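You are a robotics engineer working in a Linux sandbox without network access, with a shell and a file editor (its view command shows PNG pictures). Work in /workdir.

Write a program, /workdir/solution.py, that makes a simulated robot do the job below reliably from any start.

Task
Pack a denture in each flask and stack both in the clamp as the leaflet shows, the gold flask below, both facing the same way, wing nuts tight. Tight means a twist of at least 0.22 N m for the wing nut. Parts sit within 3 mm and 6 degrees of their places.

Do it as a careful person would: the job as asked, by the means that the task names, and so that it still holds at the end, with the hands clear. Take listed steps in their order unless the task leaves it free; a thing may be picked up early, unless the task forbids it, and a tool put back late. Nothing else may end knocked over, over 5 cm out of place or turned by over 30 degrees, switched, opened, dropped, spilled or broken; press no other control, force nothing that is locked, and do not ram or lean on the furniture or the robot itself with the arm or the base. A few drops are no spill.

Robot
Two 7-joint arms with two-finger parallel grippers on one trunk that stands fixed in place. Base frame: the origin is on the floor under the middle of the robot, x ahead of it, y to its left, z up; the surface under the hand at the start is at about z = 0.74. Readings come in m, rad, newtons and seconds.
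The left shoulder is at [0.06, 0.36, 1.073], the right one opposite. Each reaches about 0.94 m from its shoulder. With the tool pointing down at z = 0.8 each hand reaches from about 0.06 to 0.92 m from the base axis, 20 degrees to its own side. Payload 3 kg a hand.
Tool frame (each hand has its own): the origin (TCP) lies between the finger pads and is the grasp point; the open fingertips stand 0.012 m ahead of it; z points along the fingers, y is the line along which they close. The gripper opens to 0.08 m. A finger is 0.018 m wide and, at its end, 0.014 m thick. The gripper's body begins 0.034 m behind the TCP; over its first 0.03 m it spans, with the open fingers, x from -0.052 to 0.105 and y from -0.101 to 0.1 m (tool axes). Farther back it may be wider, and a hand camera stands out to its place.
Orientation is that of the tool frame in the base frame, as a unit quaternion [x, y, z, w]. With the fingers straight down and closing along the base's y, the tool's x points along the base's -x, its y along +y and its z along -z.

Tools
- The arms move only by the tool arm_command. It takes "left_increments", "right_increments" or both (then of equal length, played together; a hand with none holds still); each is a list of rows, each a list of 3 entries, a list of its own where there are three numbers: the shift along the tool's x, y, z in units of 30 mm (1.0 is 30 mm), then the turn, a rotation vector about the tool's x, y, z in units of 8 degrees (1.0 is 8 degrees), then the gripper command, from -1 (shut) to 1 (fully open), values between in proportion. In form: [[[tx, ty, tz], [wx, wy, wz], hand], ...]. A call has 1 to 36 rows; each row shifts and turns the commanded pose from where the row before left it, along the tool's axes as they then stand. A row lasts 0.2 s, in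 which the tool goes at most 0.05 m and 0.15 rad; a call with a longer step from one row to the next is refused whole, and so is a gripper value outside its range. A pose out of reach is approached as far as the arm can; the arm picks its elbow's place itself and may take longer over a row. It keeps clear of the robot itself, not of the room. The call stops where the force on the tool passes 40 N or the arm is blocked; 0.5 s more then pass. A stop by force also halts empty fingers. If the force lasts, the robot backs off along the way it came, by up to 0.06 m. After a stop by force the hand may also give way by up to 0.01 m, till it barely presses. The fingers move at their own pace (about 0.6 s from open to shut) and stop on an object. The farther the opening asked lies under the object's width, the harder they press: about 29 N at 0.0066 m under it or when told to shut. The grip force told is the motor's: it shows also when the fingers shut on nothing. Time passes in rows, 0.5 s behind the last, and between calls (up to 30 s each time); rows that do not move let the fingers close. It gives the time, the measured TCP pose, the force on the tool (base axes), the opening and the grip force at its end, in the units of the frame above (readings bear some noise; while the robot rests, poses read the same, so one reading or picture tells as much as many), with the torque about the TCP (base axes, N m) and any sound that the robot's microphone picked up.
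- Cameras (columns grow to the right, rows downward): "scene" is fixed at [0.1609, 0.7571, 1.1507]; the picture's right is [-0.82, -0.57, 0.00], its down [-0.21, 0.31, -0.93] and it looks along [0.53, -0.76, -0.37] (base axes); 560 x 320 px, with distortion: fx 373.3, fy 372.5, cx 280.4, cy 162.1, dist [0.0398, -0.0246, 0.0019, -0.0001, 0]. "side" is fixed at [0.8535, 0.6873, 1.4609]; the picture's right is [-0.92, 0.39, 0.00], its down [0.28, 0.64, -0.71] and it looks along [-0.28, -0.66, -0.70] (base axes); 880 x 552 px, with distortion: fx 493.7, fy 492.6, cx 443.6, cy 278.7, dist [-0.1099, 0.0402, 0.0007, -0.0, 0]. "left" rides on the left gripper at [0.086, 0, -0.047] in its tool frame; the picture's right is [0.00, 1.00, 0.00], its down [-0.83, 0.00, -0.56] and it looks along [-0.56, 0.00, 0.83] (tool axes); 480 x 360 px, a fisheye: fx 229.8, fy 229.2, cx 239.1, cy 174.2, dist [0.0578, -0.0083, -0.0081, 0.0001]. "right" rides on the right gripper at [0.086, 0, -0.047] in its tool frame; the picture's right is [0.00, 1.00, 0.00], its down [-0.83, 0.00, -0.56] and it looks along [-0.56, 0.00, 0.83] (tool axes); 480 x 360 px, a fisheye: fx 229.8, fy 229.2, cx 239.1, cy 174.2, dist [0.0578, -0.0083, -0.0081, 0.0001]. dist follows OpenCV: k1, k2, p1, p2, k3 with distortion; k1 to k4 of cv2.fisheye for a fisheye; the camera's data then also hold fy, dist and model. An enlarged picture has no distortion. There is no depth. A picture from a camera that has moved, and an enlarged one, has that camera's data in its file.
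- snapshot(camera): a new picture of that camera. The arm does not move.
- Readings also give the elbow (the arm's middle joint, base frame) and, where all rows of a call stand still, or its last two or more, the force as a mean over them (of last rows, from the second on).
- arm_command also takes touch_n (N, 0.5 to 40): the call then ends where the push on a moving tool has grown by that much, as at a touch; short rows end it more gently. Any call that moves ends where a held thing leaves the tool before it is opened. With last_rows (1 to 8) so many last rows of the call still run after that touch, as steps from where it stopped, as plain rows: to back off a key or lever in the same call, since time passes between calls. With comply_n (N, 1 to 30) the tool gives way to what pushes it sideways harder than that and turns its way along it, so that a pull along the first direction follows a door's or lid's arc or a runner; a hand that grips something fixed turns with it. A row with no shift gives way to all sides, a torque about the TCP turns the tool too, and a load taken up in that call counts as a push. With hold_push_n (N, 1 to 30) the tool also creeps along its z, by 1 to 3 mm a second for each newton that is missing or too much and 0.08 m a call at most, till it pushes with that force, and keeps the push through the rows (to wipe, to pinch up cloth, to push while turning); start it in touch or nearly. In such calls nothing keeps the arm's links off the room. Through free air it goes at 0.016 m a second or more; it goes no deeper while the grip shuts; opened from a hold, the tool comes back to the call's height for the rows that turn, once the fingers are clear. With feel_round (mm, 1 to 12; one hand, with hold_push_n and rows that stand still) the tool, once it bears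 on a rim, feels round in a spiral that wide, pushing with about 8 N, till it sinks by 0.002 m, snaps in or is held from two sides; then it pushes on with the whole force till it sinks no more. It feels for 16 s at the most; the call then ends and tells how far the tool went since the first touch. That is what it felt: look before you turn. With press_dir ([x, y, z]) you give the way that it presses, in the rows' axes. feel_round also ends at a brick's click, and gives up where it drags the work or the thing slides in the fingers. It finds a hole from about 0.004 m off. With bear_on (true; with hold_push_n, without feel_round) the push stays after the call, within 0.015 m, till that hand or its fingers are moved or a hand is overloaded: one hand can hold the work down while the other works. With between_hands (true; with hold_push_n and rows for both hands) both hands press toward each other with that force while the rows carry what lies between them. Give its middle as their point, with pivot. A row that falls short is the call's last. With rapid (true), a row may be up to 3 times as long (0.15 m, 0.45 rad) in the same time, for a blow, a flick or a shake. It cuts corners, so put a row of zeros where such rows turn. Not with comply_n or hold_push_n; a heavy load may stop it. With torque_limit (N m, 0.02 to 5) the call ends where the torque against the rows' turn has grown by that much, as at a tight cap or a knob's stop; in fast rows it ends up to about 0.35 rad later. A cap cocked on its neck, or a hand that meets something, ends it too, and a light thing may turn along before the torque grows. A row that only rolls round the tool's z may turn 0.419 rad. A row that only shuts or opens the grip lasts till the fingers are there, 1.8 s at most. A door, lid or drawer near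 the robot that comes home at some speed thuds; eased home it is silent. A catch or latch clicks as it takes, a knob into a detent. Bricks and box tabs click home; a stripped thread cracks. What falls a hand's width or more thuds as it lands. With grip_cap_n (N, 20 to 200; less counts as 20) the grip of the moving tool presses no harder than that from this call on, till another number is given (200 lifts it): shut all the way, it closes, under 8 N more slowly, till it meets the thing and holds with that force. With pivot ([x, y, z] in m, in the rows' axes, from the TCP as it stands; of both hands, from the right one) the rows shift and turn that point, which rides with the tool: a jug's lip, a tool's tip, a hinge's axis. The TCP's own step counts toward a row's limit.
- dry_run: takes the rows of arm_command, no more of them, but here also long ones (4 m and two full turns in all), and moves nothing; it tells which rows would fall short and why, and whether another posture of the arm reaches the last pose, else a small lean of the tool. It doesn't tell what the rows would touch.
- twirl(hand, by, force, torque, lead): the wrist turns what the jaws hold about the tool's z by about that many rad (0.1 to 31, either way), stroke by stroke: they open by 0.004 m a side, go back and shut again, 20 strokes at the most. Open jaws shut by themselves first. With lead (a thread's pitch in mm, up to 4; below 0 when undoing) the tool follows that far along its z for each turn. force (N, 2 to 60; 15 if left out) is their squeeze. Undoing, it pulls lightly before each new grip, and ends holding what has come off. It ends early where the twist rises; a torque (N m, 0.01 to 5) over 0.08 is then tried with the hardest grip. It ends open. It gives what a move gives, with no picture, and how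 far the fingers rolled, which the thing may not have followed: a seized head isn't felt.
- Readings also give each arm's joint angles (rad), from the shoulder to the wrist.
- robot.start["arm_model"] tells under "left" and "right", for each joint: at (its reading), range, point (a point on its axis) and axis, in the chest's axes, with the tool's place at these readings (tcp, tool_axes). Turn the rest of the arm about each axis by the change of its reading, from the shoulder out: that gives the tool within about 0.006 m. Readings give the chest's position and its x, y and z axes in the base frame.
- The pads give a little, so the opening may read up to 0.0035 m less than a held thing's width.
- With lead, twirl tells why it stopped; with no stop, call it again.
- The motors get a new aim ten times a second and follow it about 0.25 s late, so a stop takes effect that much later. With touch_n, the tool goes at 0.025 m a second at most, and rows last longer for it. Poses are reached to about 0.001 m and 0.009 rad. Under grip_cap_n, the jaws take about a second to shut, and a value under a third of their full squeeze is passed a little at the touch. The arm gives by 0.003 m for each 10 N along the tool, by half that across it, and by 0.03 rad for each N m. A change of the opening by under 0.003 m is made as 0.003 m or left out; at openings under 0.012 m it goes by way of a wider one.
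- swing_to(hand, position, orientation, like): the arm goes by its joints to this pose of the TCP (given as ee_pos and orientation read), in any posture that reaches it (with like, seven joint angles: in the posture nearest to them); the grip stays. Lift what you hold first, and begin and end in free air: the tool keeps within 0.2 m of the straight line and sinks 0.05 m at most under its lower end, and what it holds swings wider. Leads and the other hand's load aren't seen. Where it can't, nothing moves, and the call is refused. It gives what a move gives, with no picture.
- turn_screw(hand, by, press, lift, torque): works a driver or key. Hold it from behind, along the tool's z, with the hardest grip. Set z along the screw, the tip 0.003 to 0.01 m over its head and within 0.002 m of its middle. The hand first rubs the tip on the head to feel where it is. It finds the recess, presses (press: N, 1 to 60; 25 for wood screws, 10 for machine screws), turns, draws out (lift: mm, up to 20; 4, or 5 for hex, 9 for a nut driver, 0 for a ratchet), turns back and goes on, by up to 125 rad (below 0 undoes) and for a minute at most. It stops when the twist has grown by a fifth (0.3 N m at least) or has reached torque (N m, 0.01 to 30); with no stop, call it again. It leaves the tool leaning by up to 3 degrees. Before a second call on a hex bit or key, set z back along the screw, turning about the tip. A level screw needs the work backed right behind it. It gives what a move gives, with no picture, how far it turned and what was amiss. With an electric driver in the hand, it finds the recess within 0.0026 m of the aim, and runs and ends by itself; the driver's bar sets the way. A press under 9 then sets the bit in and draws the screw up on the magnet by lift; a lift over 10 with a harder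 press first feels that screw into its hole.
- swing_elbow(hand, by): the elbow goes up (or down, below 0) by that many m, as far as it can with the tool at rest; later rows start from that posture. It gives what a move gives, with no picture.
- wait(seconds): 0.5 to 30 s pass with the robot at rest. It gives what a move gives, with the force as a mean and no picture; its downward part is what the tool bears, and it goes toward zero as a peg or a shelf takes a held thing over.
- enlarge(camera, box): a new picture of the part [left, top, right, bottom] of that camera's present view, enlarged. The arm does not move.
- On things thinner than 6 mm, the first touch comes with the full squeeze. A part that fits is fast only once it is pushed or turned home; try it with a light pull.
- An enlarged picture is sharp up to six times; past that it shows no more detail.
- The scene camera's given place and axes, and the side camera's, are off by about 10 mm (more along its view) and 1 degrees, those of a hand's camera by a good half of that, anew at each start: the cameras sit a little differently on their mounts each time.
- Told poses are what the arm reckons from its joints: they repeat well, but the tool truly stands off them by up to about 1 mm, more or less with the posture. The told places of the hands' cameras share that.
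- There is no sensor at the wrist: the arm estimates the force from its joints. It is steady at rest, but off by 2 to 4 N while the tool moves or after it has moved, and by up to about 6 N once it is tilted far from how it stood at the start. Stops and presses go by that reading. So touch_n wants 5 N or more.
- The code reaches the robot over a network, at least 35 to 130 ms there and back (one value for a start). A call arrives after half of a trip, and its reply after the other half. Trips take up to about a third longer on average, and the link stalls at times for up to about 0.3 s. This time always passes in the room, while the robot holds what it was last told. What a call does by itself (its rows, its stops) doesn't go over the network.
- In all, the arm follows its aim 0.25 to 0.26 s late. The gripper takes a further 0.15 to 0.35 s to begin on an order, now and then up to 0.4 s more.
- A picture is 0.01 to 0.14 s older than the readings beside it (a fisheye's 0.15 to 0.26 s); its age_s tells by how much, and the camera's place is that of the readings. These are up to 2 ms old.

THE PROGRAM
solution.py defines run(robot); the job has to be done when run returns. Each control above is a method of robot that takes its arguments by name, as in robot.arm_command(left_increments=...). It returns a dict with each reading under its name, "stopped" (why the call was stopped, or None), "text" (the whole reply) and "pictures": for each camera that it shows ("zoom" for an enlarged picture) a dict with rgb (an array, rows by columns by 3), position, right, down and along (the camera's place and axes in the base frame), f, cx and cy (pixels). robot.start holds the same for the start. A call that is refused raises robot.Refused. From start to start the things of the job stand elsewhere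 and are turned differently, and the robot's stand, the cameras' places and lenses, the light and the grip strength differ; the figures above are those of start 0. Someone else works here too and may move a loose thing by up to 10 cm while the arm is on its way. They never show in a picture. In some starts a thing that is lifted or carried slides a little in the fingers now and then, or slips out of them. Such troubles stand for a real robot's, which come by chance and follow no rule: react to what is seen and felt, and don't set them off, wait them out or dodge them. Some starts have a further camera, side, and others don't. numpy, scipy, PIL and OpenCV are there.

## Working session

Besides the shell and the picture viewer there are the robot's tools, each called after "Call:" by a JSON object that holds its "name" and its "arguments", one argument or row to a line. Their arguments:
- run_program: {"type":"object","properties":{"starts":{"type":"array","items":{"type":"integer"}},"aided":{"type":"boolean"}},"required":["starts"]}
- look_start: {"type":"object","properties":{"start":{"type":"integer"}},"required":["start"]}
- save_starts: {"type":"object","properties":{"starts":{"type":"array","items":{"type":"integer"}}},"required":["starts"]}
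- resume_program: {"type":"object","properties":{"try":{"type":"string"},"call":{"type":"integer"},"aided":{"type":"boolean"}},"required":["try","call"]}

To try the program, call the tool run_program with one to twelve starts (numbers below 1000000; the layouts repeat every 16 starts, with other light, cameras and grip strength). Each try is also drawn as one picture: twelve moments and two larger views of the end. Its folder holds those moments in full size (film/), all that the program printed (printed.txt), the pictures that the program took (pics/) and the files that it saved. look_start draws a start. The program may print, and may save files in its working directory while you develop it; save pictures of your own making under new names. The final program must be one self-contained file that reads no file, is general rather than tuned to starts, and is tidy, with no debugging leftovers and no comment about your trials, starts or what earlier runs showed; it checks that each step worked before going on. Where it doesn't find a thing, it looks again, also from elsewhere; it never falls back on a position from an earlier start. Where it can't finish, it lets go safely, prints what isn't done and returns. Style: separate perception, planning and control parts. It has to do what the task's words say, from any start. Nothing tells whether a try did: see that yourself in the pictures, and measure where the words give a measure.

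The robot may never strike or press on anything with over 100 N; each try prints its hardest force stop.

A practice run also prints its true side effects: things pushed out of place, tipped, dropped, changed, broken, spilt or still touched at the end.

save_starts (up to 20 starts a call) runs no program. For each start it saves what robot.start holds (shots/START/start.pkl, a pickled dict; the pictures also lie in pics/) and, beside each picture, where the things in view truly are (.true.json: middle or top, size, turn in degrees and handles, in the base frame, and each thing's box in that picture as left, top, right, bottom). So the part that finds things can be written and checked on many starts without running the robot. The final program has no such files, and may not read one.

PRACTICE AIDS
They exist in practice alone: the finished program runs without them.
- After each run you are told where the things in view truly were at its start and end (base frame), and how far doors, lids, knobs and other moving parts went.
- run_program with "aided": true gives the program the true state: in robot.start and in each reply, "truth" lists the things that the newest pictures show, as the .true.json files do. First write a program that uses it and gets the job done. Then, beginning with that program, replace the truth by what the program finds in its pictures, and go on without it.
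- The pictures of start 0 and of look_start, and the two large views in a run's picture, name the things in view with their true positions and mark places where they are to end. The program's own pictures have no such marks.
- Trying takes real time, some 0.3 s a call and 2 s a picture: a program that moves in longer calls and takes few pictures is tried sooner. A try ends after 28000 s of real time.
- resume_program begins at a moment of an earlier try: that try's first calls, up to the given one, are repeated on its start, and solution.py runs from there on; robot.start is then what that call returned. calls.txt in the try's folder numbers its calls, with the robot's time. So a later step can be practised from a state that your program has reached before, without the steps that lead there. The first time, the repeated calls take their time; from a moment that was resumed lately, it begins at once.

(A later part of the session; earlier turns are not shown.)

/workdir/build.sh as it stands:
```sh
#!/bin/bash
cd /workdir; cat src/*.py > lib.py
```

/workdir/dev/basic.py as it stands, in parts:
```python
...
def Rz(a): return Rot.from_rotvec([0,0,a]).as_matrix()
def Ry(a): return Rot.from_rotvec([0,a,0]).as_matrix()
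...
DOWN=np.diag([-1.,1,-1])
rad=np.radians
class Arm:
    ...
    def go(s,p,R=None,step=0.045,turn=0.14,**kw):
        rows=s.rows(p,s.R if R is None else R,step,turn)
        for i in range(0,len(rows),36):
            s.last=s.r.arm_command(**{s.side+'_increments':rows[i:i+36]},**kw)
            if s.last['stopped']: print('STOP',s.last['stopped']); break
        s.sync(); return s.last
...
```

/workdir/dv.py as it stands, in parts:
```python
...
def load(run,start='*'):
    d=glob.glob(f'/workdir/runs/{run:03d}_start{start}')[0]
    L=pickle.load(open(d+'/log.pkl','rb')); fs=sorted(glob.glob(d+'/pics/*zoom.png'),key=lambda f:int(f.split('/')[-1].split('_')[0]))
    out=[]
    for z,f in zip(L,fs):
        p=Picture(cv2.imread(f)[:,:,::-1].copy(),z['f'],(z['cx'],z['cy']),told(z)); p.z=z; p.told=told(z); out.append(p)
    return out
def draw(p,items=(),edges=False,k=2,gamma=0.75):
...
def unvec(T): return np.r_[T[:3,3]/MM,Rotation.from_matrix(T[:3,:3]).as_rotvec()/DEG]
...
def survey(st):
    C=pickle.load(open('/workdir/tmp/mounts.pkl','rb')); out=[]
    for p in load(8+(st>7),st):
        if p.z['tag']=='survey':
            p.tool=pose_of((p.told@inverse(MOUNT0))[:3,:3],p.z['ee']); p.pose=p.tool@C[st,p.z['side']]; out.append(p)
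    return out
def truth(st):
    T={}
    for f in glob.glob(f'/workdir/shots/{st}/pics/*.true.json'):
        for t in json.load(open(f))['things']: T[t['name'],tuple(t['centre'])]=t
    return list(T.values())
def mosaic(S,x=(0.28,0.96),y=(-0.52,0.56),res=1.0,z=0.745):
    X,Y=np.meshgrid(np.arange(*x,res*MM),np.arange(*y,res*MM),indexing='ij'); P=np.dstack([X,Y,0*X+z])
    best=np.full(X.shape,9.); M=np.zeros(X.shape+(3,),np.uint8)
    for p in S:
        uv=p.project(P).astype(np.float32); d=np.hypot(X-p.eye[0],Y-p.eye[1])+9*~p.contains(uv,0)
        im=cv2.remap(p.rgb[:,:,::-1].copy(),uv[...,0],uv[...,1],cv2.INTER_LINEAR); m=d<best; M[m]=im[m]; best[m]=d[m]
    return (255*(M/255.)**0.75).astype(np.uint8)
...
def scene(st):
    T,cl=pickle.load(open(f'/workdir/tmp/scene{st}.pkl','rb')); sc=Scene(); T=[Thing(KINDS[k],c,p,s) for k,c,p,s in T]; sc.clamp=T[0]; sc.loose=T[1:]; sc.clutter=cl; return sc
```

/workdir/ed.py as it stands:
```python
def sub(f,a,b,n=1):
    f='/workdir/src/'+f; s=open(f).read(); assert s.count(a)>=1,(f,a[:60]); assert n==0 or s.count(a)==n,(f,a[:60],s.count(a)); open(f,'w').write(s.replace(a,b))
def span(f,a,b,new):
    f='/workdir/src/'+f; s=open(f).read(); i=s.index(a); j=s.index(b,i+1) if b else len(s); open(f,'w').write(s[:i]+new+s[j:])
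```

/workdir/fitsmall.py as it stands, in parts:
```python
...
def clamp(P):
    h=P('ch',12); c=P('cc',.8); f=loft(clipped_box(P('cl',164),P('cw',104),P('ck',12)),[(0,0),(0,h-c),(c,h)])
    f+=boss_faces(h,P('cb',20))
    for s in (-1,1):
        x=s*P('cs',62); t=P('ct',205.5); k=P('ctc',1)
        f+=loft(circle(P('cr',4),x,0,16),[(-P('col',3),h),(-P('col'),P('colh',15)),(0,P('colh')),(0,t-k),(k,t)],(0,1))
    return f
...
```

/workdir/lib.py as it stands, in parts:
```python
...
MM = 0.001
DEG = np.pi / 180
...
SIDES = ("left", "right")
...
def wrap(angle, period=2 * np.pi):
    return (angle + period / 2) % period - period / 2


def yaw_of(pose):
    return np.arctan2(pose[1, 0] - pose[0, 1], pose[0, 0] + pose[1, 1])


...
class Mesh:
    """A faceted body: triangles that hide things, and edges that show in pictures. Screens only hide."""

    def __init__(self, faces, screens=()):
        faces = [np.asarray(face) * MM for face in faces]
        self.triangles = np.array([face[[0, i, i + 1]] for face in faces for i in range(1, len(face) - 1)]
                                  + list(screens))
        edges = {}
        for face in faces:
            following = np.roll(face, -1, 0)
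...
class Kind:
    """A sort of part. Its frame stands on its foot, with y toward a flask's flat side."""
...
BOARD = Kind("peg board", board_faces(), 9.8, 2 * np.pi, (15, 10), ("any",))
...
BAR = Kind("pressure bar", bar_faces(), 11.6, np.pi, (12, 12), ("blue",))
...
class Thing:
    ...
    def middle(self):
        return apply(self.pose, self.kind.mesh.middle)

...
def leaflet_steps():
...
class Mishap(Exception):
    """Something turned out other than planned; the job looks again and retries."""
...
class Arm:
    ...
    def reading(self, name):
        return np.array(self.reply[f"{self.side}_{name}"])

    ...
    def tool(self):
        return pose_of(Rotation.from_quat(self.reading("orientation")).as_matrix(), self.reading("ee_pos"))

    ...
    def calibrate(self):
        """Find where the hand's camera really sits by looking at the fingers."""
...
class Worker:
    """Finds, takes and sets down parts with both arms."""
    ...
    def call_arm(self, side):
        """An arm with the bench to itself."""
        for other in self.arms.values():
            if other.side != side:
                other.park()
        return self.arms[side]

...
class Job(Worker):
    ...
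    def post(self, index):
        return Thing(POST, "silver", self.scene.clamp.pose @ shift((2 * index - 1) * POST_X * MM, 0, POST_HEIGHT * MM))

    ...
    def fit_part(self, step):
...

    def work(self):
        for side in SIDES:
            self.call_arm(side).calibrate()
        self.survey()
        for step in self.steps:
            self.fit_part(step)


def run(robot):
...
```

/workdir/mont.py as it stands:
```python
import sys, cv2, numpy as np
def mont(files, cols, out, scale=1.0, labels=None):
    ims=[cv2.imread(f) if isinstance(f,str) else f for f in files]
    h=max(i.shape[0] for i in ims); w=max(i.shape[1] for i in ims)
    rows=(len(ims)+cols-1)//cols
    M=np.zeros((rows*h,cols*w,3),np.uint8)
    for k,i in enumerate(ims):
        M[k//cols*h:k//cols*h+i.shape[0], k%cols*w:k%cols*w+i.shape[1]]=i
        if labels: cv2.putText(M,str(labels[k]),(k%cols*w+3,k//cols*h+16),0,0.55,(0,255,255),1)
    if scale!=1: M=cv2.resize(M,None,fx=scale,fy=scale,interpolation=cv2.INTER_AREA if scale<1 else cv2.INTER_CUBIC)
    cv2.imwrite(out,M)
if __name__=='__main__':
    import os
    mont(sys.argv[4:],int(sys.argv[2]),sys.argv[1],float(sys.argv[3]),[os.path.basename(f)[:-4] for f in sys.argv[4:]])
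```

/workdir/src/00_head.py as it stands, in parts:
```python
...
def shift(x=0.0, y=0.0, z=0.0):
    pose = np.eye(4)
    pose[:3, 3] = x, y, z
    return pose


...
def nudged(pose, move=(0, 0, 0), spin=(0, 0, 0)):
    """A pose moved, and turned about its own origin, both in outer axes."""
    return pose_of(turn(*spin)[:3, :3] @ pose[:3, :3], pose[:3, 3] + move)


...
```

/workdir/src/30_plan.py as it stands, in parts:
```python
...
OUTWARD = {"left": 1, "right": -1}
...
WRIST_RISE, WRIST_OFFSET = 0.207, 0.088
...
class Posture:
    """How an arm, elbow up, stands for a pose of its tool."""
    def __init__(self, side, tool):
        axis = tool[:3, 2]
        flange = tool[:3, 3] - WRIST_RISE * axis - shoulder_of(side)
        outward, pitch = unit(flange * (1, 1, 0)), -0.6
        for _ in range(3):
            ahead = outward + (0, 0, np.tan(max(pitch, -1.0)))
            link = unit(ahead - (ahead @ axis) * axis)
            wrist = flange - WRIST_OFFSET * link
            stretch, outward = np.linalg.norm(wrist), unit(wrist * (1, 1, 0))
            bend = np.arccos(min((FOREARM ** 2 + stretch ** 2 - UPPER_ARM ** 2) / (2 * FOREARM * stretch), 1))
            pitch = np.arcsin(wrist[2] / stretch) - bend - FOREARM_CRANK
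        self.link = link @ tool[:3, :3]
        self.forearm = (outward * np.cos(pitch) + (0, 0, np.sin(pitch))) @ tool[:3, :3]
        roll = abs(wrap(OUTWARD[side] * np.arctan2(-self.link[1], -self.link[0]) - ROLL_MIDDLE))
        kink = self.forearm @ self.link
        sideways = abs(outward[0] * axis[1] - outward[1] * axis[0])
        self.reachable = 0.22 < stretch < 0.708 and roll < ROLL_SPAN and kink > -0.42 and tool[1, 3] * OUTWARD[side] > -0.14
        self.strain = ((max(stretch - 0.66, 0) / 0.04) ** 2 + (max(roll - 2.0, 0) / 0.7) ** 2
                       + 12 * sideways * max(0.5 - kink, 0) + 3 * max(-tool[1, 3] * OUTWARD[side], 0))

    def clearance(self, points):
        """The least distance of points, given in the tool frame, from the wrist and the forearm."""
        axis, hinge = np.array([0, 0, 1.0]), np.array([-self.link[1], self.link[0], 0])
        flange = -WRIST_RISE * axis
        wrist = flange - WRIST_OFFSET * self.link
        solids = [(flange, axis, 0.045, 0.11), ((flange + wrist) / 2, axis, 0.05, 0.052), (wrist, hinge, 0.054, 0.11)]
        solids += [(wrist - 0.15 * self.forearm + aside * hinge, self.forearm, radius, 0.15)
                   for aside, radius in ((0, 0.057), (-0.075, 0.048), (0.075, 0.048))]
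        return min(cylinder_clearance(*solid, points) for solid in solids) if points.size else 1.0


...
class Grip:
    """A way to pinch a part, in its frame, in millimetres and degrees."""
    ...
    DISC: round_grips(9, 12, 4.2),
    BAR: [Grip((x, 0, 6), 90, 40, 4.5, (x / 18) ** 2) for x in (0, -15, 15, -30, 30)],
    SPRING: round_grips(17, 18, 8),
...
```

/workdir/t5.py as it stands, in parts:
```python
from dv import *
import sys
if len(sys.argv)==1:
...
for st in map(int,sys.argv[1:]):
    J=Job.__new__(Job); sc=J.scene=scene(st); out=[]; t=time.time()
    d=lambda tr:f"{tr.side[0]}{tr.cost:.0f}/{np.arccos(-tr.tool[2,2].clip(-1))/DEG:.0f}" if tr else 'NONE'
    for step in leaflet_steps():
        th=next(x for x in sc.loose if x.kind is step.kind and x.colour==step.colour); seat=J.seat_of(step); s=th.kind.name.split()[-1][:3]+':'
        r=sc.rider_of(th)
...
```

```bash
cd /workdir && python -c "
from dv import *
s=pickle.load(open('shots/0/start.pkl','rb'))
print(json.dumps(s['arm_model'],default=lambda a:a.tolist()))
print([t for t in truth(0) if 'clamp' in t['name']])
for st in range(16):
    sc=scene(st); print(st,unvec(sc.clamp.pose)[[0,1,5]].round(), *[(t.kind.name[-3:],*unvec(t.pose)[[0,1]].round().astype(int).tolist()) for t in sc.loose if t.kind in (BAR,BOARD)])
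"
```

```text
{"left": {"at": [0.1213, 0.13893, 0.08831, 1.96367, -0.01396, 1.03934, 0.21468], "range": [[-2.86234, 2.86234], [-1.72788, 1.72788], [-2.86234, 2.86234], [0.10472, 3.03687], [-2.86234, 2.86234], [-0.57596, 3.12414], [-3.64774, 2.07694]], "point": [[0.06, 0.36, 0.0], [0.06, 0.36, 0.0], [0.1034, 0.3547, 0.313], [0.1834, 0.3376, 0.3016], [0.5478, 0.2588, 0.1782], [0.5478, 0.2588, 0.1782], [0.6338, 0.24, 0.0712]], "axis": [[0.0, 0.0, -1.0], [0.1211, 0.9926, 0.0], [-0.1375, 0.0168, -0.9904], [0.2073, 0.9782, -0.0122], [-0.8421, 0.1848, 0.5066], [0.2142, 0.9768, -0.0002], [-0.0001, 0.0002, 1.0]], "slides": [false, false, false, false, false, false, false], "tcp": [0.6338, 0.24, -0.0288], "tool_axes": [[-1.0, 0.0013, -0.0001], [0.0013, 1.0, -0.0002], [0.0001, -0.0002, -1.0]]}, "right": {"at": [0.19949, -0.1878, 0.09093, 2.33054, 0.02042, 0.99711, 0.27768], "range": [[-2.86234, 2.86234], [-1.72788, 1.72788], [-2.86234, 2.86234], [0.10472, 3.03687], [-2.86234, 2.86234], [-0.57596, 3.12414], [-3.64774, 2.07694]], "point": [[0.06, -0.36, 0.0], [0.06, -0.36, 0.0], [0.0022, -0.3717, 0.3104], [0.0798, -0.3484, 0.3258], [0.4327, -0.246, 0.187], [0.4327, -0.246, 0.187], [0.5174, -0.2218, 0.0801]], "axis": [[0.0, 0.0, 1.0], [-0.1982, 0.9802, 0.0], [-0.183, -0.037, 0.9824], [-0.2848, 0.9585, -0.0169], [0.8082, 0.2305, -0.5419], [-0.2742, 0.9617, 0.0002], [0.0008, 0.0004, -1.0]], "slides": [false, false, false, false, false, false, false], "tcp": [0.5175, -0.2218, -0.0199], "tool_axes": [[-1.0, -0.0001, -0.0008], [-0.0001, 1.0, 0.0004], [0.0008, 0.0004, -1.0]]}}
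[{'name': 'flask clamp', 'centre': [0.586, 0.057, 0.843], 'size': [0.164, 0.104, 0.206], 'yaw': 84.0, 'tilt': 0, 'foot_top_z': [0.74, 0.945], 'box': [-13, 22, 180, 134]}]
0 [587.  56.  83.] ('ard', 786, 64) ('bar', 689, 84)
1 [594.  10.  86.] ('ard', 785, 14) ('bar', 697, 15)
2 [493.  15. 171.] ('ard', 785, 50) ('bar', 696, 65)
3 [511.  94. 176.] ('ard', 785, 64) ('bar', 696, 65)
4 [610.  57.  90.] ('ard', 786, 65) ('bar', 704, 51)
5 [595. -35.  90.] ('ard', 786, -34) ('bar', 692, -58)
6 [591.  75.  88.] ('ard', 785, 64) ('bar', 701, 66)
7 [599.  12.  87.] ('ard', 784, 15) ('bar', 701, -21)
8 [577.  -2.   1.] ('ard', 837, -45) ('bar', 733, -32)
9 [595.  77.  89.] ('ard', 786, 64) ('bar', 693, 75)
10 [551.  56. 148.] ('ard', 837, 65) ('bar', 754, 56)
11 [519.  47. 177.] ('ard', 784, 64) ('bar', 653, 54)
12 [605.  74.  90.] ('ard', 784, 64) ('bar', 706, 70)
13 [650.  23.  88.] ('ard', 835, 15) ('bar', 746, 16)
14 [570. 105.   3.] ('ard', 785, 65) ('bar', 702, 24)
15 [649.  23.  83.] ('ard', 835, 16) ('bar', 756, 14)
```

```bash
cd /workdir && cat > dev/probe.py <<'EOF'
def fk(model,q):
    T=np.eye(4); out=[]
    for at,p,a,qq in zip(model['at'],model['point'],model['axis'],q):
        p=np.array(p); a=np.array(a)
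        out.append((T[:3,:3]@p+T[:3,3]+[0,0,1.0731],T[:3,:3]@a))
        M=np.eye(4); M[:3,:3]=Rot.from_rotvec(a*(qq-at)).as_matrix(); M[:3,3]=p-M[:3,:3]@p; T=T@M
    return out
def run(robot):
    A={s:Arm(robot,s) for s in ('left','right')}
    c=np.array([.5865,.0565,.9455]); u=np.array([np.cos(rad(83.5)),np.sin(rad(83.5)),0])*.062
    for s,o in (('left',1),('right',-1)):
        b=A['right' if o>0 else 'left']; b.go([b.p[0],b.p[1],1.05],DOWN); b.go([0.40,-0.40*o,1.05],DOWN)
        a=A[s]; post=c+o*u; M=robot.start['arm_model'][s]
        sh=np.array([.06,.36*o,1.073])
        pts=[(0,150),(0,135),(0,125),(0,110),(0,90),(0,65),(0,35),(0,0),(35,100),(-30,100),(-55,100),(-80,100),(-110,100),(-80,125),(-60,50),(-110,50)] if o>0 else [(0,150),(0,130),(0,100),(-60,100)]
        a.go([a.p[0],a.p[1],1.05])
        for al,ac in pts:
            w=post.copy()
            for _ in range(5):
                az=np.arctan2(*(w-sh)[1::-1]); w=post-Rz(az)@[al/1000,-o*ac/1000,0]
            R=Rz(az)@Ry(rad(-32))@DOWN
            p=w+Rz(az)@Ry(rad(-32))@[.088,0,-.207]; p[2]=.89
            if a.p[2]>1: a.go([p[0],p[1],1.05],R)
            a.go(p,R); p[2]=.80
            r=a.go(p,R,step=.005,touch_n=7)
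            F=fk(M,r[s+'_joint angles']); f=F[4][1]*np.sign(F[4][1][0]); h=F[5][1]*-o; n=np.cross(f,h); n*=np.sign(n[2])
            print(s,al,ac,(r['stopped'] or '-')[:12],round(a.p[2],3),[np.round(np.array([f,h,n])@(P-F[4][0])*1000).tolist() for P in (post,c-o*u)],np.round(r[s+'_force']))
            p[2]=.89; a.go(p,R)
EOF
cat dev/basic.py dev/probe.py > solution.py
```

```text
(no output)
```

Call:
{"name": "run_program", "arguments": {
  "starts": [0]
}}

```text
start 0: the program ran to its end; ended at 116 s after 68 calls; force stops 0; side effects: none; picture: runs/011_start0/film.png
truly, at the start (base frame, m): flask clamp middle [0.586, 0.057, 0.843], turned 84.0 degrees; gold flask bottom middle [0.439, 0.233, 0.756], turned 153.0 degrees; knock-out disc middle [0.812, 0.337, 0.747], turned 4.0 degrees; plaster mould middle [0.502, 0.373, 0.754], turned 21.0 degrees; upper denture middle [0.774, 0.228, 0.748], turned -136.0 degrees; gold flask top middle [0.657, 0.233, 0.758], turned -95.0 degrees; gold flask lid middle [0.688, 0.35, 0.749], turned -92.0 degrees; silver flask bottom middle [0.442, -0.052, 0.756], turned -81.0 degrees; knock-out disc middle [0.76, -0.261, 0.747], turned -63.0 degrees; plaster mould middle [0.478, -0.219, 0.754], turned -45.0 degrees; upper denture middle [0.78, -0.113, 0.748], turned -83.0 degrees; silver flask top middle [0.689, -0.121, 0.758], turned -85.0 degrees; silver flask lid middle [0.649, -0.299, 0.749], turned 94.0 degrees; pressure bar middle [0.689, 0.084, 0.746], turned -91.0 degrees; red spring middle [0.775, 0.136, 0.761], turned -177.0 degrees; thick washer middle [0.735, 0.051, 0.743], turned -135.0 degrees
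truly, at the end (base frame, m): flask clamp middle [0.586, 0.057, 0.843], turned 84.0 degrees; gold flask bottom middle [0.439, 0.233, 0.756], turned 153.0 degrees; knock-out disc middle [0.812, 0.337, 0.747], turned 4.0 degrees; plaster mould middle [0.502, 0.373, 0.754], turned 21.0 degrees; upper denture middle [0.774, 0.228, 0.748], turned -136.0 degrees; gold flask top middle [0.657, 0.233, 0.758], turned -95.0 degrees; gold flask lid middle [0.688, 0.35, 0.749], turned -92.0 degrees; silver flask bottom middle [0.442, -0.052, 0.756], turned -81.0 degrees; knock-out disc middle [0.76, -0.261, 0.747], turned -63.0 degrees; plaster mould middle [0.478, -0.219, 0.754], turned -45.0 degrees; upper denture middle [0.78, -0.113, 0.748], turned -83.0 degrees; silver flask top middle [0.689, -0.121, 0.758], turned -85.0 degrees; silver flask lid middle [0.649, -0.299, 0.749], turned 94.0 degrees; pressure bar middle [0.689, 0.084, 0.746], turned -91.0 degrees; red spring middle [0.775, 0.136, 0.761], turned -177.0 degrees; thick washer middle [0.735, 0.051, 0.743], turned -135.0 degrees
ed in row 9 (left hand): the arm was blocked (hand on something outside); the commanded pose is now the measured one
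left 0 0 stopped in r 0.868 [[36.0, 14.0, -32.0], [61.0, 128.0, 9.0]] [-0.  1.  1.]
STOP stopped in row 12 (left hand): the arm was blocked; the commanded pose is now the measured one
left 35 100 stopped in r 0.846 [[43.0, 107.0, 24.0], [51.0, 228.0, 51.0]] [-0.  2.  1.]
STOP stopped in row 10 (left hand): the arm was blocked (forearm on something outside); the commanded pose is now the measured one
left -30 100 stopped in r 0.858 [[10.0, 112.0, -43.0], [23.0, 233.0, -22.0]] [-0.  1.  2.]
STOP stopped in row 16 (left hand): the arm was blocked (forearm on something outside); the commanded pose is now the measured one
left -55 100 stopped in r 0.83 [[-29.0, 110.0, -41.0], [-16.0, 231.0, -20.0]] [-1.  2.  1.]
STOP stopped in row 10 (left hand): the force on the tool changed by as much as was asked; the commanded pose now lies on the row's line, as far along as the tool got
left -80 100 stopped in r 0.853 [[-36.0, 110.0, -73.0], [-21.0, 231.0, -54.0]] [0. 2. 2.]
STOP stopped in row 3 (left hand): the force on the tool changed by as much as was asked; the commanded pose now lies on the row's line, as far along as the tool got
left -110 100 stopped in r 0.888 [[-54.0, 109.0, -113.0], [-37.0, 231.0, -98.0]] [0. 2. 2.]
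STOP stopped in row 13 (left hand): the force on the tool changed by as much as was asked; the commanded pose now lies on the row's line, as far along as the tool got
left -80 125 stopped in r 0.839 [[-43.0, 133.0, -62.0], [-33.0, 255.0, -48.0]] [-1.  2.  3.]
left -60 50 - 0.8 [[-52.0, 60.0, -27.0], [-31.0, 179.0, 1.0]] [-1.  2.  3.]
STOP stopped in row 7 (left hand): the force on the tool changed by as much as was asked; the commanded pose now lies on the row's line, as far along as the tool got
left -110 50 stopped in r 0.869 [[-67.0, 60.0, -99.0], [-41.0, 179.0, -78.0]] [0. 1. 3.]
right 0 150 - 0.8 [[-13.0, 155.0, 20.0], [22.0, 262.0, 72.0]] [1. 1. 0.]
right 0 130 - 0.8 [[-12.0, 136.0, 19.0], [27.0, 241.0, 72.0]] [-0.  1. -2.]
STOP stopped in row 9 (right hand): the arm was blocked (forearm on something outside); the commanded pose is now the measured one
right 0 100 stopped in r 0.877 [[42.0, 116.0, -35.0], [89.0, 219.0, 16.0]] [-1. -0. -2.]
STOP stopped in row 15 (right hand): the arm was blocked; the commanded pose is now the measured one
right -60 100 stopped in r 0.83 [[-39.0, 107.0, -42.0], [15.0, 210.0, 1.0]] [ 0. -0. -2.]
```

```bash
cd /workdir && sed -e 's/STOP stopped in row [0-9]* (.* hand): //' -e 's/; the comm.*//' runs/011_start0/printed.txt | head -18; ls runs/011_start0 runs/011_start0/film; head -c 1500 runs/011_start0/calls.txt
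```

```text
left 0 150 - 0.799 [[-14.0, 157.0, 23.0], [-10.0, 280.0, 39.0]] [0. 2. 2.]
left 0 135 - 0.8 [[-12.0, 142.0, 20.0], [-6.0, 264.0, 38.0]] [-0.  1.  0.]
left 0 125 - 0.8 [[-14.0, 131.0, 21.0], [-7.0, 254.0, 41.0]] [-0.  1.  3.]
the arm was blocked
left 0 110 stopped in r 0.858 [[34.0, 118.0, -16.0], [44.0, 239.0, 7.0]] [0. 2. 0.]
the arm was blocked (forearm on something outside)
left 0 90 stopped in r 0.875 [[43.0, 100.0, -28.0], [56.0, 221.0, -3.0]] [-0.  1.  1.]
the arm was blocked (forearm on something outside)
left 0 65 stopped in r 0.872 [[41.0, 76.0, -29.0], [58.0, 196.0, 1.0]] [0. 1. 1.]
the arm was blocked (forearm on something outside)
left 0 35 stopped in r 0.872 [[39.0, 47.0, -30.0], [59.0, 164.0, 5.0]] [-0.  2.  2.]
the arm was blocked (hand on something outside)
left 0 0 stopped in r 0.868 [[36.0, 14.0, -32.0], [61.0, 128.0, 9.0]] [-0.  1.  1.]
the arm was blocked
left 35 100 stopped in r 0.846 [[43.0, 107.0, 24.0], [51.0, 228.0, 51.0]] [-0.  2.  1.]
the arm was blocked (forearm on something outside)
left -30 100 stopped in r 0.858 [[10.0, 112.0, -43.0], [23.0, 233.0, -22.0]] [-0.  1.  2.]
the arm was blocked (forearm on something outside)
runs/011_start0:
calls.txt
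film
film.png
pics
printed.txt
solution.py

runs/011_start0/film:
00_0s.png
01_12s.png
02_18s.png
03_29s.png
04_40s.png
05_54s.png
06_59s.png
07_71s.png
08_83s.png
09_98s.png
10_104s.png
11_116s.png
1 1.3 s arm_command
2 3.6 s arm_command
3 4.3 s arm_command
4 5.8 s arm_command
5 7.2 s arm_command
6 11.5 s arm_command
7 12.7 s arm_command
8 13.4 s arm_command
9 17.8 s arm_command
10 18.7 s arm_command
11 19.4 s arm_command
12 23.8 s arm_command
13 25.1 s arm_command
14 25.8 s arm_command
15 28.0 s arm_command
16 28.9 s arm_command
17 30.4 s arm_command
18 32.3 s arm_command
19 33.8 s arm_command
20 34.6 s arm_command
21 36.6 s arm_command
22 37.5 s arm_command
23 38.3 s arm_command
24 40.3 s arm_command
25 41.2 s arm_command
26 42.1 s arm_command
27 44.4 s arm_command
28 45.2 s arm_command
29 46.6 s arm_command
30 49.4 s arm_command
31 50.1 s arm_command
32 51.1 s arm_command
33 53.5 s arm_command
34 54.5 s arm_command
35 55.2 s arm_command
36 58.8 s arm_command
37 59.9 s arm_command
38 60.7 s arm_command
39 63.2 s arm_command
40 64.1 s arm_command
41 64.8 s arm_command
42 66.0 s arm_command
43 66.7 s arm_command
44 67.7 s arm_command
45 70.8 s arm_command
46 71.8 s arm_command
47 73.1 s arm_command
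48 77.4 s arm_command
49 78.4 s arm_command
50 79.5 s arm_command
51 81.5 s arm_command
52 82.4 s arm_command
53 83.5 s arm_command
54 88.1 s arm_command
55 89.5 s arm_command
56 92.5 s arm_command
57 94.0 s arm_command
58 98.3 s arm_command
59 99.6 s arm_command
60 100.4 s arm_command
61 104.5 s arm_command
62 105.4 s arm_command
63 106.2 s arm_command
64 109.2 s arm_command
65 110.1 s arm_command
66 111.0 s arm_command
67 114.4 s arm_command
68 115.5 s arm_command
```

```bash
cd /workdir
python - <<'EOF'
from ed import *
sub('30_plan.py',"        self.link = link @ tool[:3, :3]\n","        self.link = link @ tool[:3, :3]\n        self.hinge = OUTWARD[side] * np.array([-self.link[1], self.link[0], 0])\n")
span('30_plan.py',"        axis, hinge = np.array([0, 0, 1.0])","        return min(cylinder_clearance",'''        axis = np.array([0, 0, 1.0])
        flange = -WRIST_RISE * axis
        wrist = flange - WRIST_OFFSET * self.link
        solids = [(flange, axis, 0.045, 0.11), ((flange + wrist) / 2, axis, 0.048, 0.05),
                  (wrist + 0.035 * self.hinge, self.hinge, 0.049, 0.092),
                  (wrist - 0.1 * self.forearm + 0.085 * self.hinge, self.forearm, 0.046, 0.1),
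                  (wrist - 0.2 * self.forearm, self.forearm, 0.06, 0.1)]
''')
sub('30_plan.py',"BAR: [Grip((x, 0, 6), 90, 40, 4.5, (x / 18) ** 2) for x in (0, -15, 15, -30, 30)],","BAR: [Grip((x, 0, 6), 90, 40, 4.5, abs(x) / 7) for x in range(-60, 61, 15)],")
EOF
./build.sh; python -c "
from dv import *
for s in SIDES:
  P=Posture(s,shift(.6,0,.8)@DOWN); print(s,DOWN[:3,:3]@P.hinge)
"; export OMP_NUM_THREADS=1; (python t5.py 0 1 2 3 4 5 6 7 > tmp/a.txt & python t5.py 8 9 10 11 12 13 14 15 > tmp/b.txt; wait; cat tmp/a.txt tmp/b.txt)
```

```text
left [-0.555 -0.832 -0.   ]
right [-0.555  0.832 -0.   ]
0 3s den:Dr3/0>r1/0 bar:l18/50 nut:Dr4/0>l1/0
1 2s bar:l18/50 was:DNONE>NONE nut:Dr2/10>r1/0 nut:Dr3/22>l1/0
2 2s lid:l6/0 dis:Rl2/0 l1/0 spr:r8/50 nut:Dr3/22>l2/0 nut:Dl2/0>l2/0
3 2s den:l11/50 bar:l8/22 nut:Dl3/22>r1/0
4 2s dis:Rr4/7 r1/0 bar:l20/50 nut:Dr7/22>l1/0
5 2s dis:Rr10/31 r1/0 bar:r18/50 nut:Dl4/35>l1/0
6 3s den:l9/35 bar:r18/50 was:DNONE>NONE was:DNONE>NONE
7 2s bar:r18/50 was:DNONE>NONE nut:Dr8/10>l1/0
8 5s dis:r7/35 den:l13/50 dis:Rl5/12 l2/0 den:Dr3/22>r1/0 bar:r18/50 nut:Dl5/35>l1/0
9 2s bar:l20/50
10 2s den:l6/0 den:Dr3/22>r1/0 bar:l7/22 nut:Dl3/22>r1/0 nut:Dr4/35>r1/0
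11 5s dis:r8/0 bar:l18/50 nut:Dr3/22>r1/0 nut:Dl4/10>r1/0
12 3s den:Dr1/0>l2/0 den:l9/22 bar:l18/50 nut:Dr2/0>l1/0
13 5s den:DNONE>NONE bar:l21/50 spr:DNONE>NONE spr:DNONE>NONE was:DNONE>NONE nut:DNONE>NONE
14 3s dis:l8/35 den:r15/50 dis:r9/22
15 4s dis:l7/10 bar:r20/50 spr:r10/50 was:DNONE>NONE nut:DNONE>NONE
```

```bash
cd /workdir && python - <<'EOF'
s=open('t5.py').read()
s=s.replace("out=[]; t=time.time()","out=[]; t=time.time(); sc.clamp.pose=nudged(sc.clamp.pose,eval(os.environ.get('SH','(0,0,0)')))").replace("import sys","import sys,os")
s=s.replace("s=th.kind.name.split()[-1][:3]+':'","s=th.kind.name.split()[-1][:3]+'(%.0f,%.0f):'%tuple(th.middle[:2]*1000)")
open('t5.py','w').write(s)
EOF
export OMP_NUM_THREADS=1; export SH="(-0.042,0,0)"; (python t5.py 0 1 4 6 7 > tmp/a.txt & python t5.py 8 13 14 15 > tmp/b.txt; wait; cat tmp/a.txt tmp/b.txt); python -c "
from dv import *
mont([mosaic(survey(s),x=(.38,.96),y=(-.3,.3))[::-1,::-1] for s in (13,15,6,7,1,8)],3,'tmp/m.png',0.85)"
```

```text
0 3s den(781,-113):Dr3/0>r1/0 bar(689,84):l18/50 nut(777,-39):Dr3/0>l1/0
1 2s bar(697,15):l7/0 was(744,-26):DNONE>NONE nut(571,-121):Dr4/10>l1/0 nut(668,-123):Dr2/22>l1/0
4 2s dis(772,-189):Rr5/7 r1/0 bar(704,51):l20/50 nut(472,-5):Dl3/22>r1/0
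6 3s dis(658,-367):r6/0 den(681,215):l9/35 was(797,101):l9/22 was(796,-24):DNONE>NONE
7 3s bar(701,-21):l16/22 was(485,62):l10/22 was(804,102):DNONE>NONE nut(774,-18):Dr5/10>l1/0
8 4s dis(723,-355):r7/35 den(826,160):l13/50 dis(827,234):Rl4/12 l2/0 den(846,-193):Dr4/22>r1/0 bar(733,-32):l10/22 nut(700,100):Dl2/22>l1/0
13 4s den(798,157):Dl2/0>l2/0 bar(746,16):l21/50 spr(845,18):l13/35 spr(853,82):l7/22 was(793,81):DNONE>NONE nut(790,-83):DNONE>NONE nut(487,-3):Dr2/0>r1/0
14 3s dis(873,378):l8/35 den(794,-73):r15/50 dis(861,-193):r9/22
15 4s dis(842,223):l7/10 bar(756,14):r7/0 spr(855,-50):r9/50 was(855,-6):DNONE>NONE nut(545,-56):Dr12/22>r1/0 nut(853,131):DNONE>NONE
```

View /workdir/tmp/m.png

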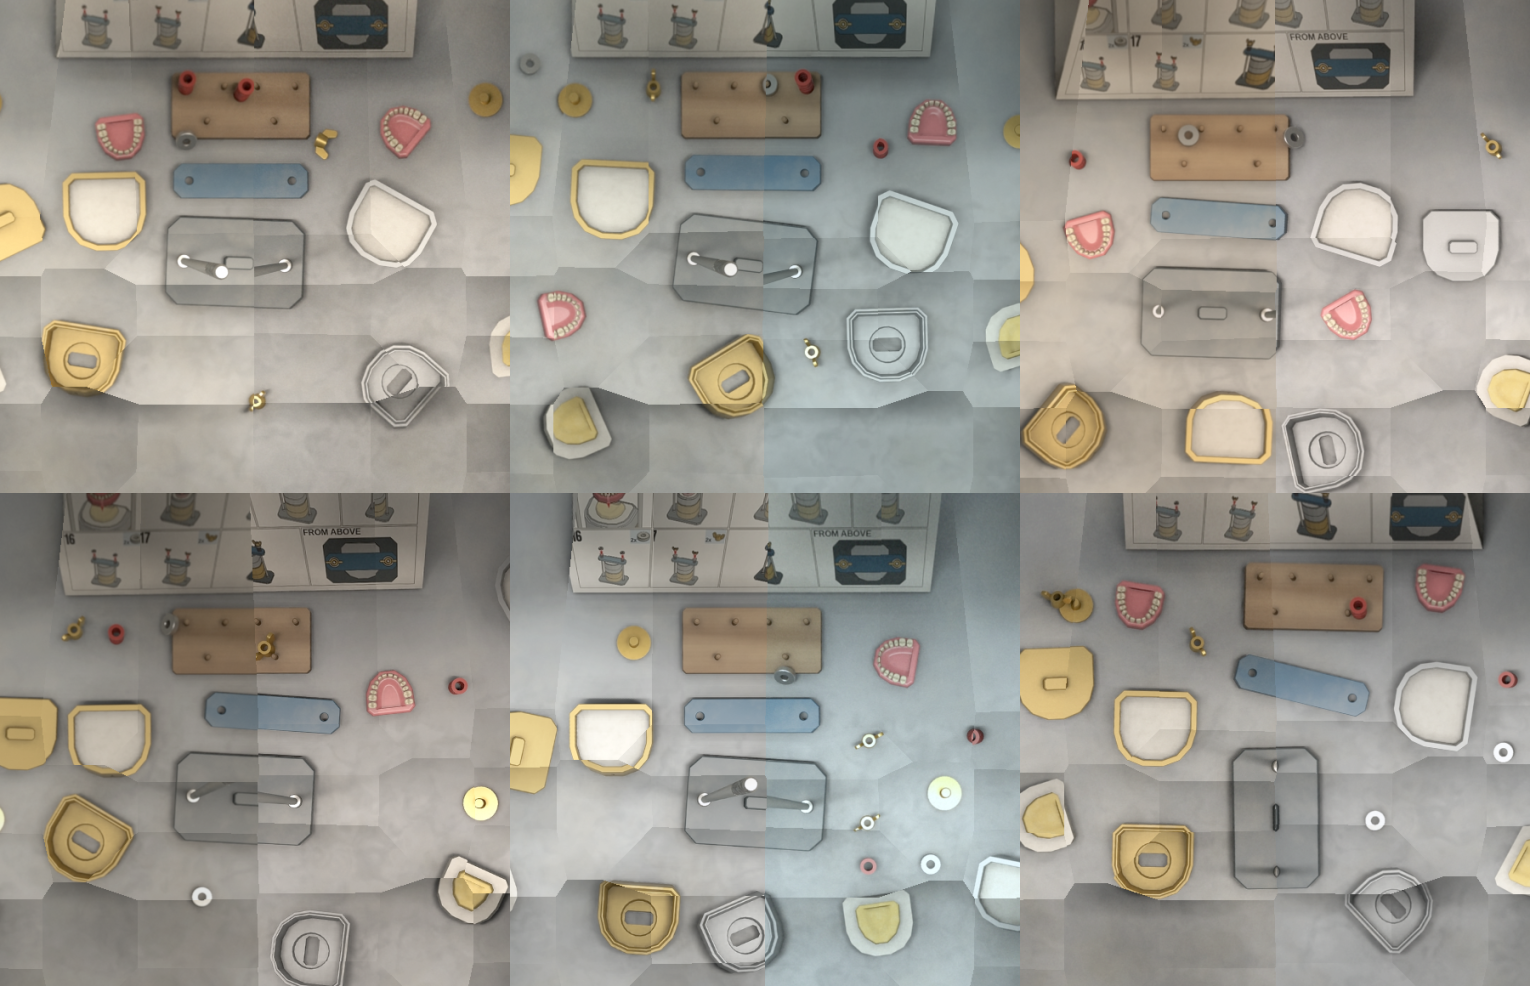

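```bash
cd /workdir && df -h . | tail -1 && cat > dev/wrap.py <<'EOF'


# ---------------- dev wrapper ----------------
import pickle, io, base64, zlib, time, traceback
_G = globals()
class _P(pickle.Pickler):
    def persistent_id(s, o):
        if isinstance(o, _Rec): return 'ROBOT'
        if isinstance(o, Kind) or (isinstance(o, type) and o.__module__ == Kind.__module__):
            return next(k for k, v in _G.items() if v is o)
def _dumps(o):
    b = io.BytesIO(); _P(b).dump(o); return b.getvalue()
def _loads(b, robot):
    u = pickle.Unpickler(io.BytesIO(b)); u.persistent_load = lambda k: robot if k == 'ROBOT' else _G[k]; return u.load()
def _v(T):
    return '[%.1f %.1f %.1f|%.1f %.1f %.1f]' % (*T[:3, 3] / MM, T[0, 2] / DEG, T[1, 2] / DEG, yaw_of(T if T[2, 2] > 0 else DOWN @ T) / DEG)
class _Rec:
    def __init__(s, robot, n=0):
        s.r = robot; s.start = robot.start; s.Refused = robot.Refused; s.n = n; s.f = open('replies.pkl', 'wb'); s.t = 0
        s.keep('start', {}, robot.start)
    def keep(s, name, kw, r):
        r = dict(r)
        r['pictures'] = {c: dict(p, rgb=cv2.imencode('.png', p['rgb'])[1]) for c, p in (r.get('pictures') or {}).items()}
        pickle.dump((s.n, name, kw, r), s.f); s.f.flush()
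    def __getattr__(s, name):
        def call(**kw):
            try: r = getattr(s.r, name)(**kw)
            except s.Refused as e:
                print('  REFUSED', name, e); raise
            s.n += 1; s.keep(name, kw, r); s.t = r.get('time', s.t)
            if r.get('stopped') and 'as much as was asked' not in r['stopped']: print('  #%d STOP %s' % (s.n, r['stopped'][:110]))
            for word in ('sound', 'heard', 'reach', 'short'):
                if word in r['text']: i = r['text'].index(word); print('  #%d TEXT %r' % (s.n, r['text'][max(i - 60, 0):i + 90])); break
            return r
        return call
_R = [None]; _HOOK = [None]
def _trace():
    loc = locate
    def locate_(mesh, pictures, guesses, *a, **k):
        fit = loc(mesh, pictures, guesses, *a, **k); st = [f.name for f in traceback.extract_stack()]
        if 'read_survey' not in st:
            name = next((n for n, v in _G.items() if isinstance(v, Kind) and v.mesh is mesh), '?')
            print('  #%d %s/%s %s %.2f %s d%s' % (_R[0].n, st[-3][:8], st[-2][:8], name, fit.score, _v(fit.pose), np.round((fit.pose - guesses[len(guesses) // 2])[:3, 3] / MM, 1)))
            if _HOOK[0]: _HOOK[0](_R[0].n, name, mesh, pictures, guesses, a, k, fit)
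        return fit
    _G['locate'] = locate_
    def after(cls, name, text):
        f = getattr(cls, name, None)
        def g(s, *a, **k):
            r = f(s, *a, **k); print('  #%d %s %s' % (_R[0].n, name, text(s, r, *a))); return r
        if f: setattr(cls, name, g)
    after(Worker, 'lower', lambda s, r, arm, *a: '%.1f F%s' % (r / MM, np.round(arm.reading('force'), 1)))
    after(Arm, 'open_to', lambda s, r, o: '%.1f gap %.1f N %.0f F%s %s' % (o / MM, s.gap / MM, s.reading('grip_force'), np.round(s.reading('force')), _v(s.tool)))
    after(Scene, 'read_survey', lambda s, r, *a: ' '.join('%s(%.0f,%.0f)%.2f' % (t.kind.name.split()[-1], *t.middle[:2] / MM, t.score) for t in s.things + s.doubtful))
    pick = Worker.pick
    def pick_(s, thing, t, *a, **k):
        print('  pick %s %s %s lean %.0f cost %.1f %s -> %s' % (thing.kind.name, _v(thing.pose), t.side, np.arccos(-t.tool[2, 2].clip(-1)) / DEG, t.cost, (t.grip.at, t.grip.direction), _v(t.target)))
        return pick(s, thing, t, *a, **k)
    Worker.pick = pick_
    Mishap.__init__ = lambda s, *a: (print('  #%d MISHAP' % _R[0].n, *a), Exception.__init__(s, *a))[1]
    fp = Job.fit_part
    def fit_part_(s, step, *a):
        k = len(s.scene.stack); print('STEP %d %s call %d t=%.0f cpu=%.0f' % (k, step.kind.name, _R[0].n, _R[0].t, time.process_time()))
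        if _R[0].f: open('state_%02d_%d.pkl' % (k, _R[0].n), 'wb').write(_dumps(s))
        if k >= _STOP: raise _Stop
        return fp(s, step, *a)
    Job.fit_part = fit_part_
class _Stop(BaseException): pass
_run = run
def _resume(job): job.work()
def run(robot):
    _trace(); rec = _R[0] = _Rec(robot, _CALL)
    try:
        if _STATE:
            job = _loads(zlib.decompress(base64.b64decode(_STATE)), rec); job.steps = leaflet_steps()
            _resume(job)
        else: _run(rec)
    except _Stop: pass
EOF
cat > mk.py <<'EOF'
"""mk.py [stop=K] [state=runs/X/state_..pkl] [extra=dev/foo.py]: dev build of solution.py"""
import sys,glob,base64,zlib
a=dict(x.split('=') for x in sys.argv[1:])
lib=''.join(open(f).read() for f in sorted(glob.glob('/workdir/src/*.py'))); open('/workdir/lib.py','w').write(lib)
s=lib+open('/workdir/dev/wrap.py').read(); st=None; call=0
if 'state' in a:
    f=sorted(glob.glob(a['state']))[0]; st=base64.b64encode(zlib.compress(open(f,'rb').read())); call=int(f[:-4].split('_')[-1]); print(f,'call',call)
s+=f"_STOP={a.get('stop',99)}\n_CALL={call}\n_STATE={st}\n"+(open(a['extra']).read() if 'extra' in a else '')
open('/workdir/solution.py','w').write(s); compile(s,'s','exec')
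EOF
cat > rp.py <<'EOF'
"""replay(run dir, state glob or None, upto call): re-runs a try offline; returns (module, list of locate calls)"""
import sys,glob,pickle,types,cv2,numpy as np,io,contextlib
from mont import mont
def replies(d):
    f=open(d+'/replies.pkl','rb'); out=[]
    while True:
        try: out.append(pickle.load(f))
        except Exception: return out
def dec(r): return dict(r,pictures={c:dict(p,rgb=cv2.imdecode(p['rgb'],1)) for c,p in r['pictures'].items()})
def replay(d,first=0,last=1e9,new=False,quiet=True):
    d=glob.glob('/workdir/runs/'+d)[0]; m=types.ModuleType('sol'); sys.modules['sol']=m; src=open(d+'/solution.py').read()
    if new: src=open('/workdir/lib.py').read()+src[src.index('\n# ---------------- dev wrapper'):]
    exec(compile(src,'sol','exec'),m.__dict__); R={n:(name,r) for n,name,kw,r in replies(d)}
    class Fake(m._Rec):
        def __init__(s,n): s.n=n; s.f=None; s.t=0; s.Refused=KeyboardInterrupt; s.start=dec(R[min(R)][1])
        def __getattr__(s,name):
            def call(**kw):
                s.n+=1
                if s.n not in R or s.n>last or R[s.n][0]!=name: raise m._Stop
                return dec(R[s.n][1])
            return call
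    states=[(int(f[:-4].split('_')[-1]),f) for f in glob.glob(d+'/state_*.pkl')]; n,f=max([s for s in states if s[0]<=first],default=(0,None))
    L=[]; m._HOOK[0]=lambda *a:L.append(a) if a[0]>=first else None; m._trace(); rec=m._R[0]=Fake(n)
    with contextlib.redirect_stdout(io.StringIO() if quiet else sys.stdout):
        try:
            m.job=m._loads(open(f,'rb').read(),rec) if f else m.Job(rec)
            m._resume(m.job)
        except (m._Stop,m.Mishap): pass
    return m,L
def show(L,cols=4,scale=0.8,raw=False,every=False):
    from dv import draw
    ims=[];lab=[]
    for n,name,mesh,pics,g,a,k,fit in L:
        for p in (pics if every else pics[-1:]):
            ims.append(draw(p,[] if raw else [(mesh,fit.pose)],k=1 if scale<=1 else 2)); lab.append('%d %s %.2f'%(n,name,fit.score))
    mont(ims,cols,'/workdir/tmp/m.png',scale if scale<=1 else scale/2,lab)
if __name__=='__main__':
    a=dict(x.split('=') for x in sys.argv[4:]); m,L=replay(sys.argv[1],int(sys.argv[2]),int(sys.argv[3]),'new' in a,'v' not in a)
    show(L,int(a.get('cols',4)),float(a.get('s',.75)),'raw' in a,'all' in a)
EOF
python - <<'EOF'
from ed import *
span('50_job.py',"    def work(self):","\n\ndef run","""    def work(self):
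        if not self.surveys:
            for side in SIDES:
                self.call_arm(side).calibrate()
            self.survey()
        for step in self.steps[len(self.scene.stack):]:
            self.fit_part(step)
""")
EOF
python mk.py
```

```text
/dev/vda        252G  1.9G   80G   3% /
```

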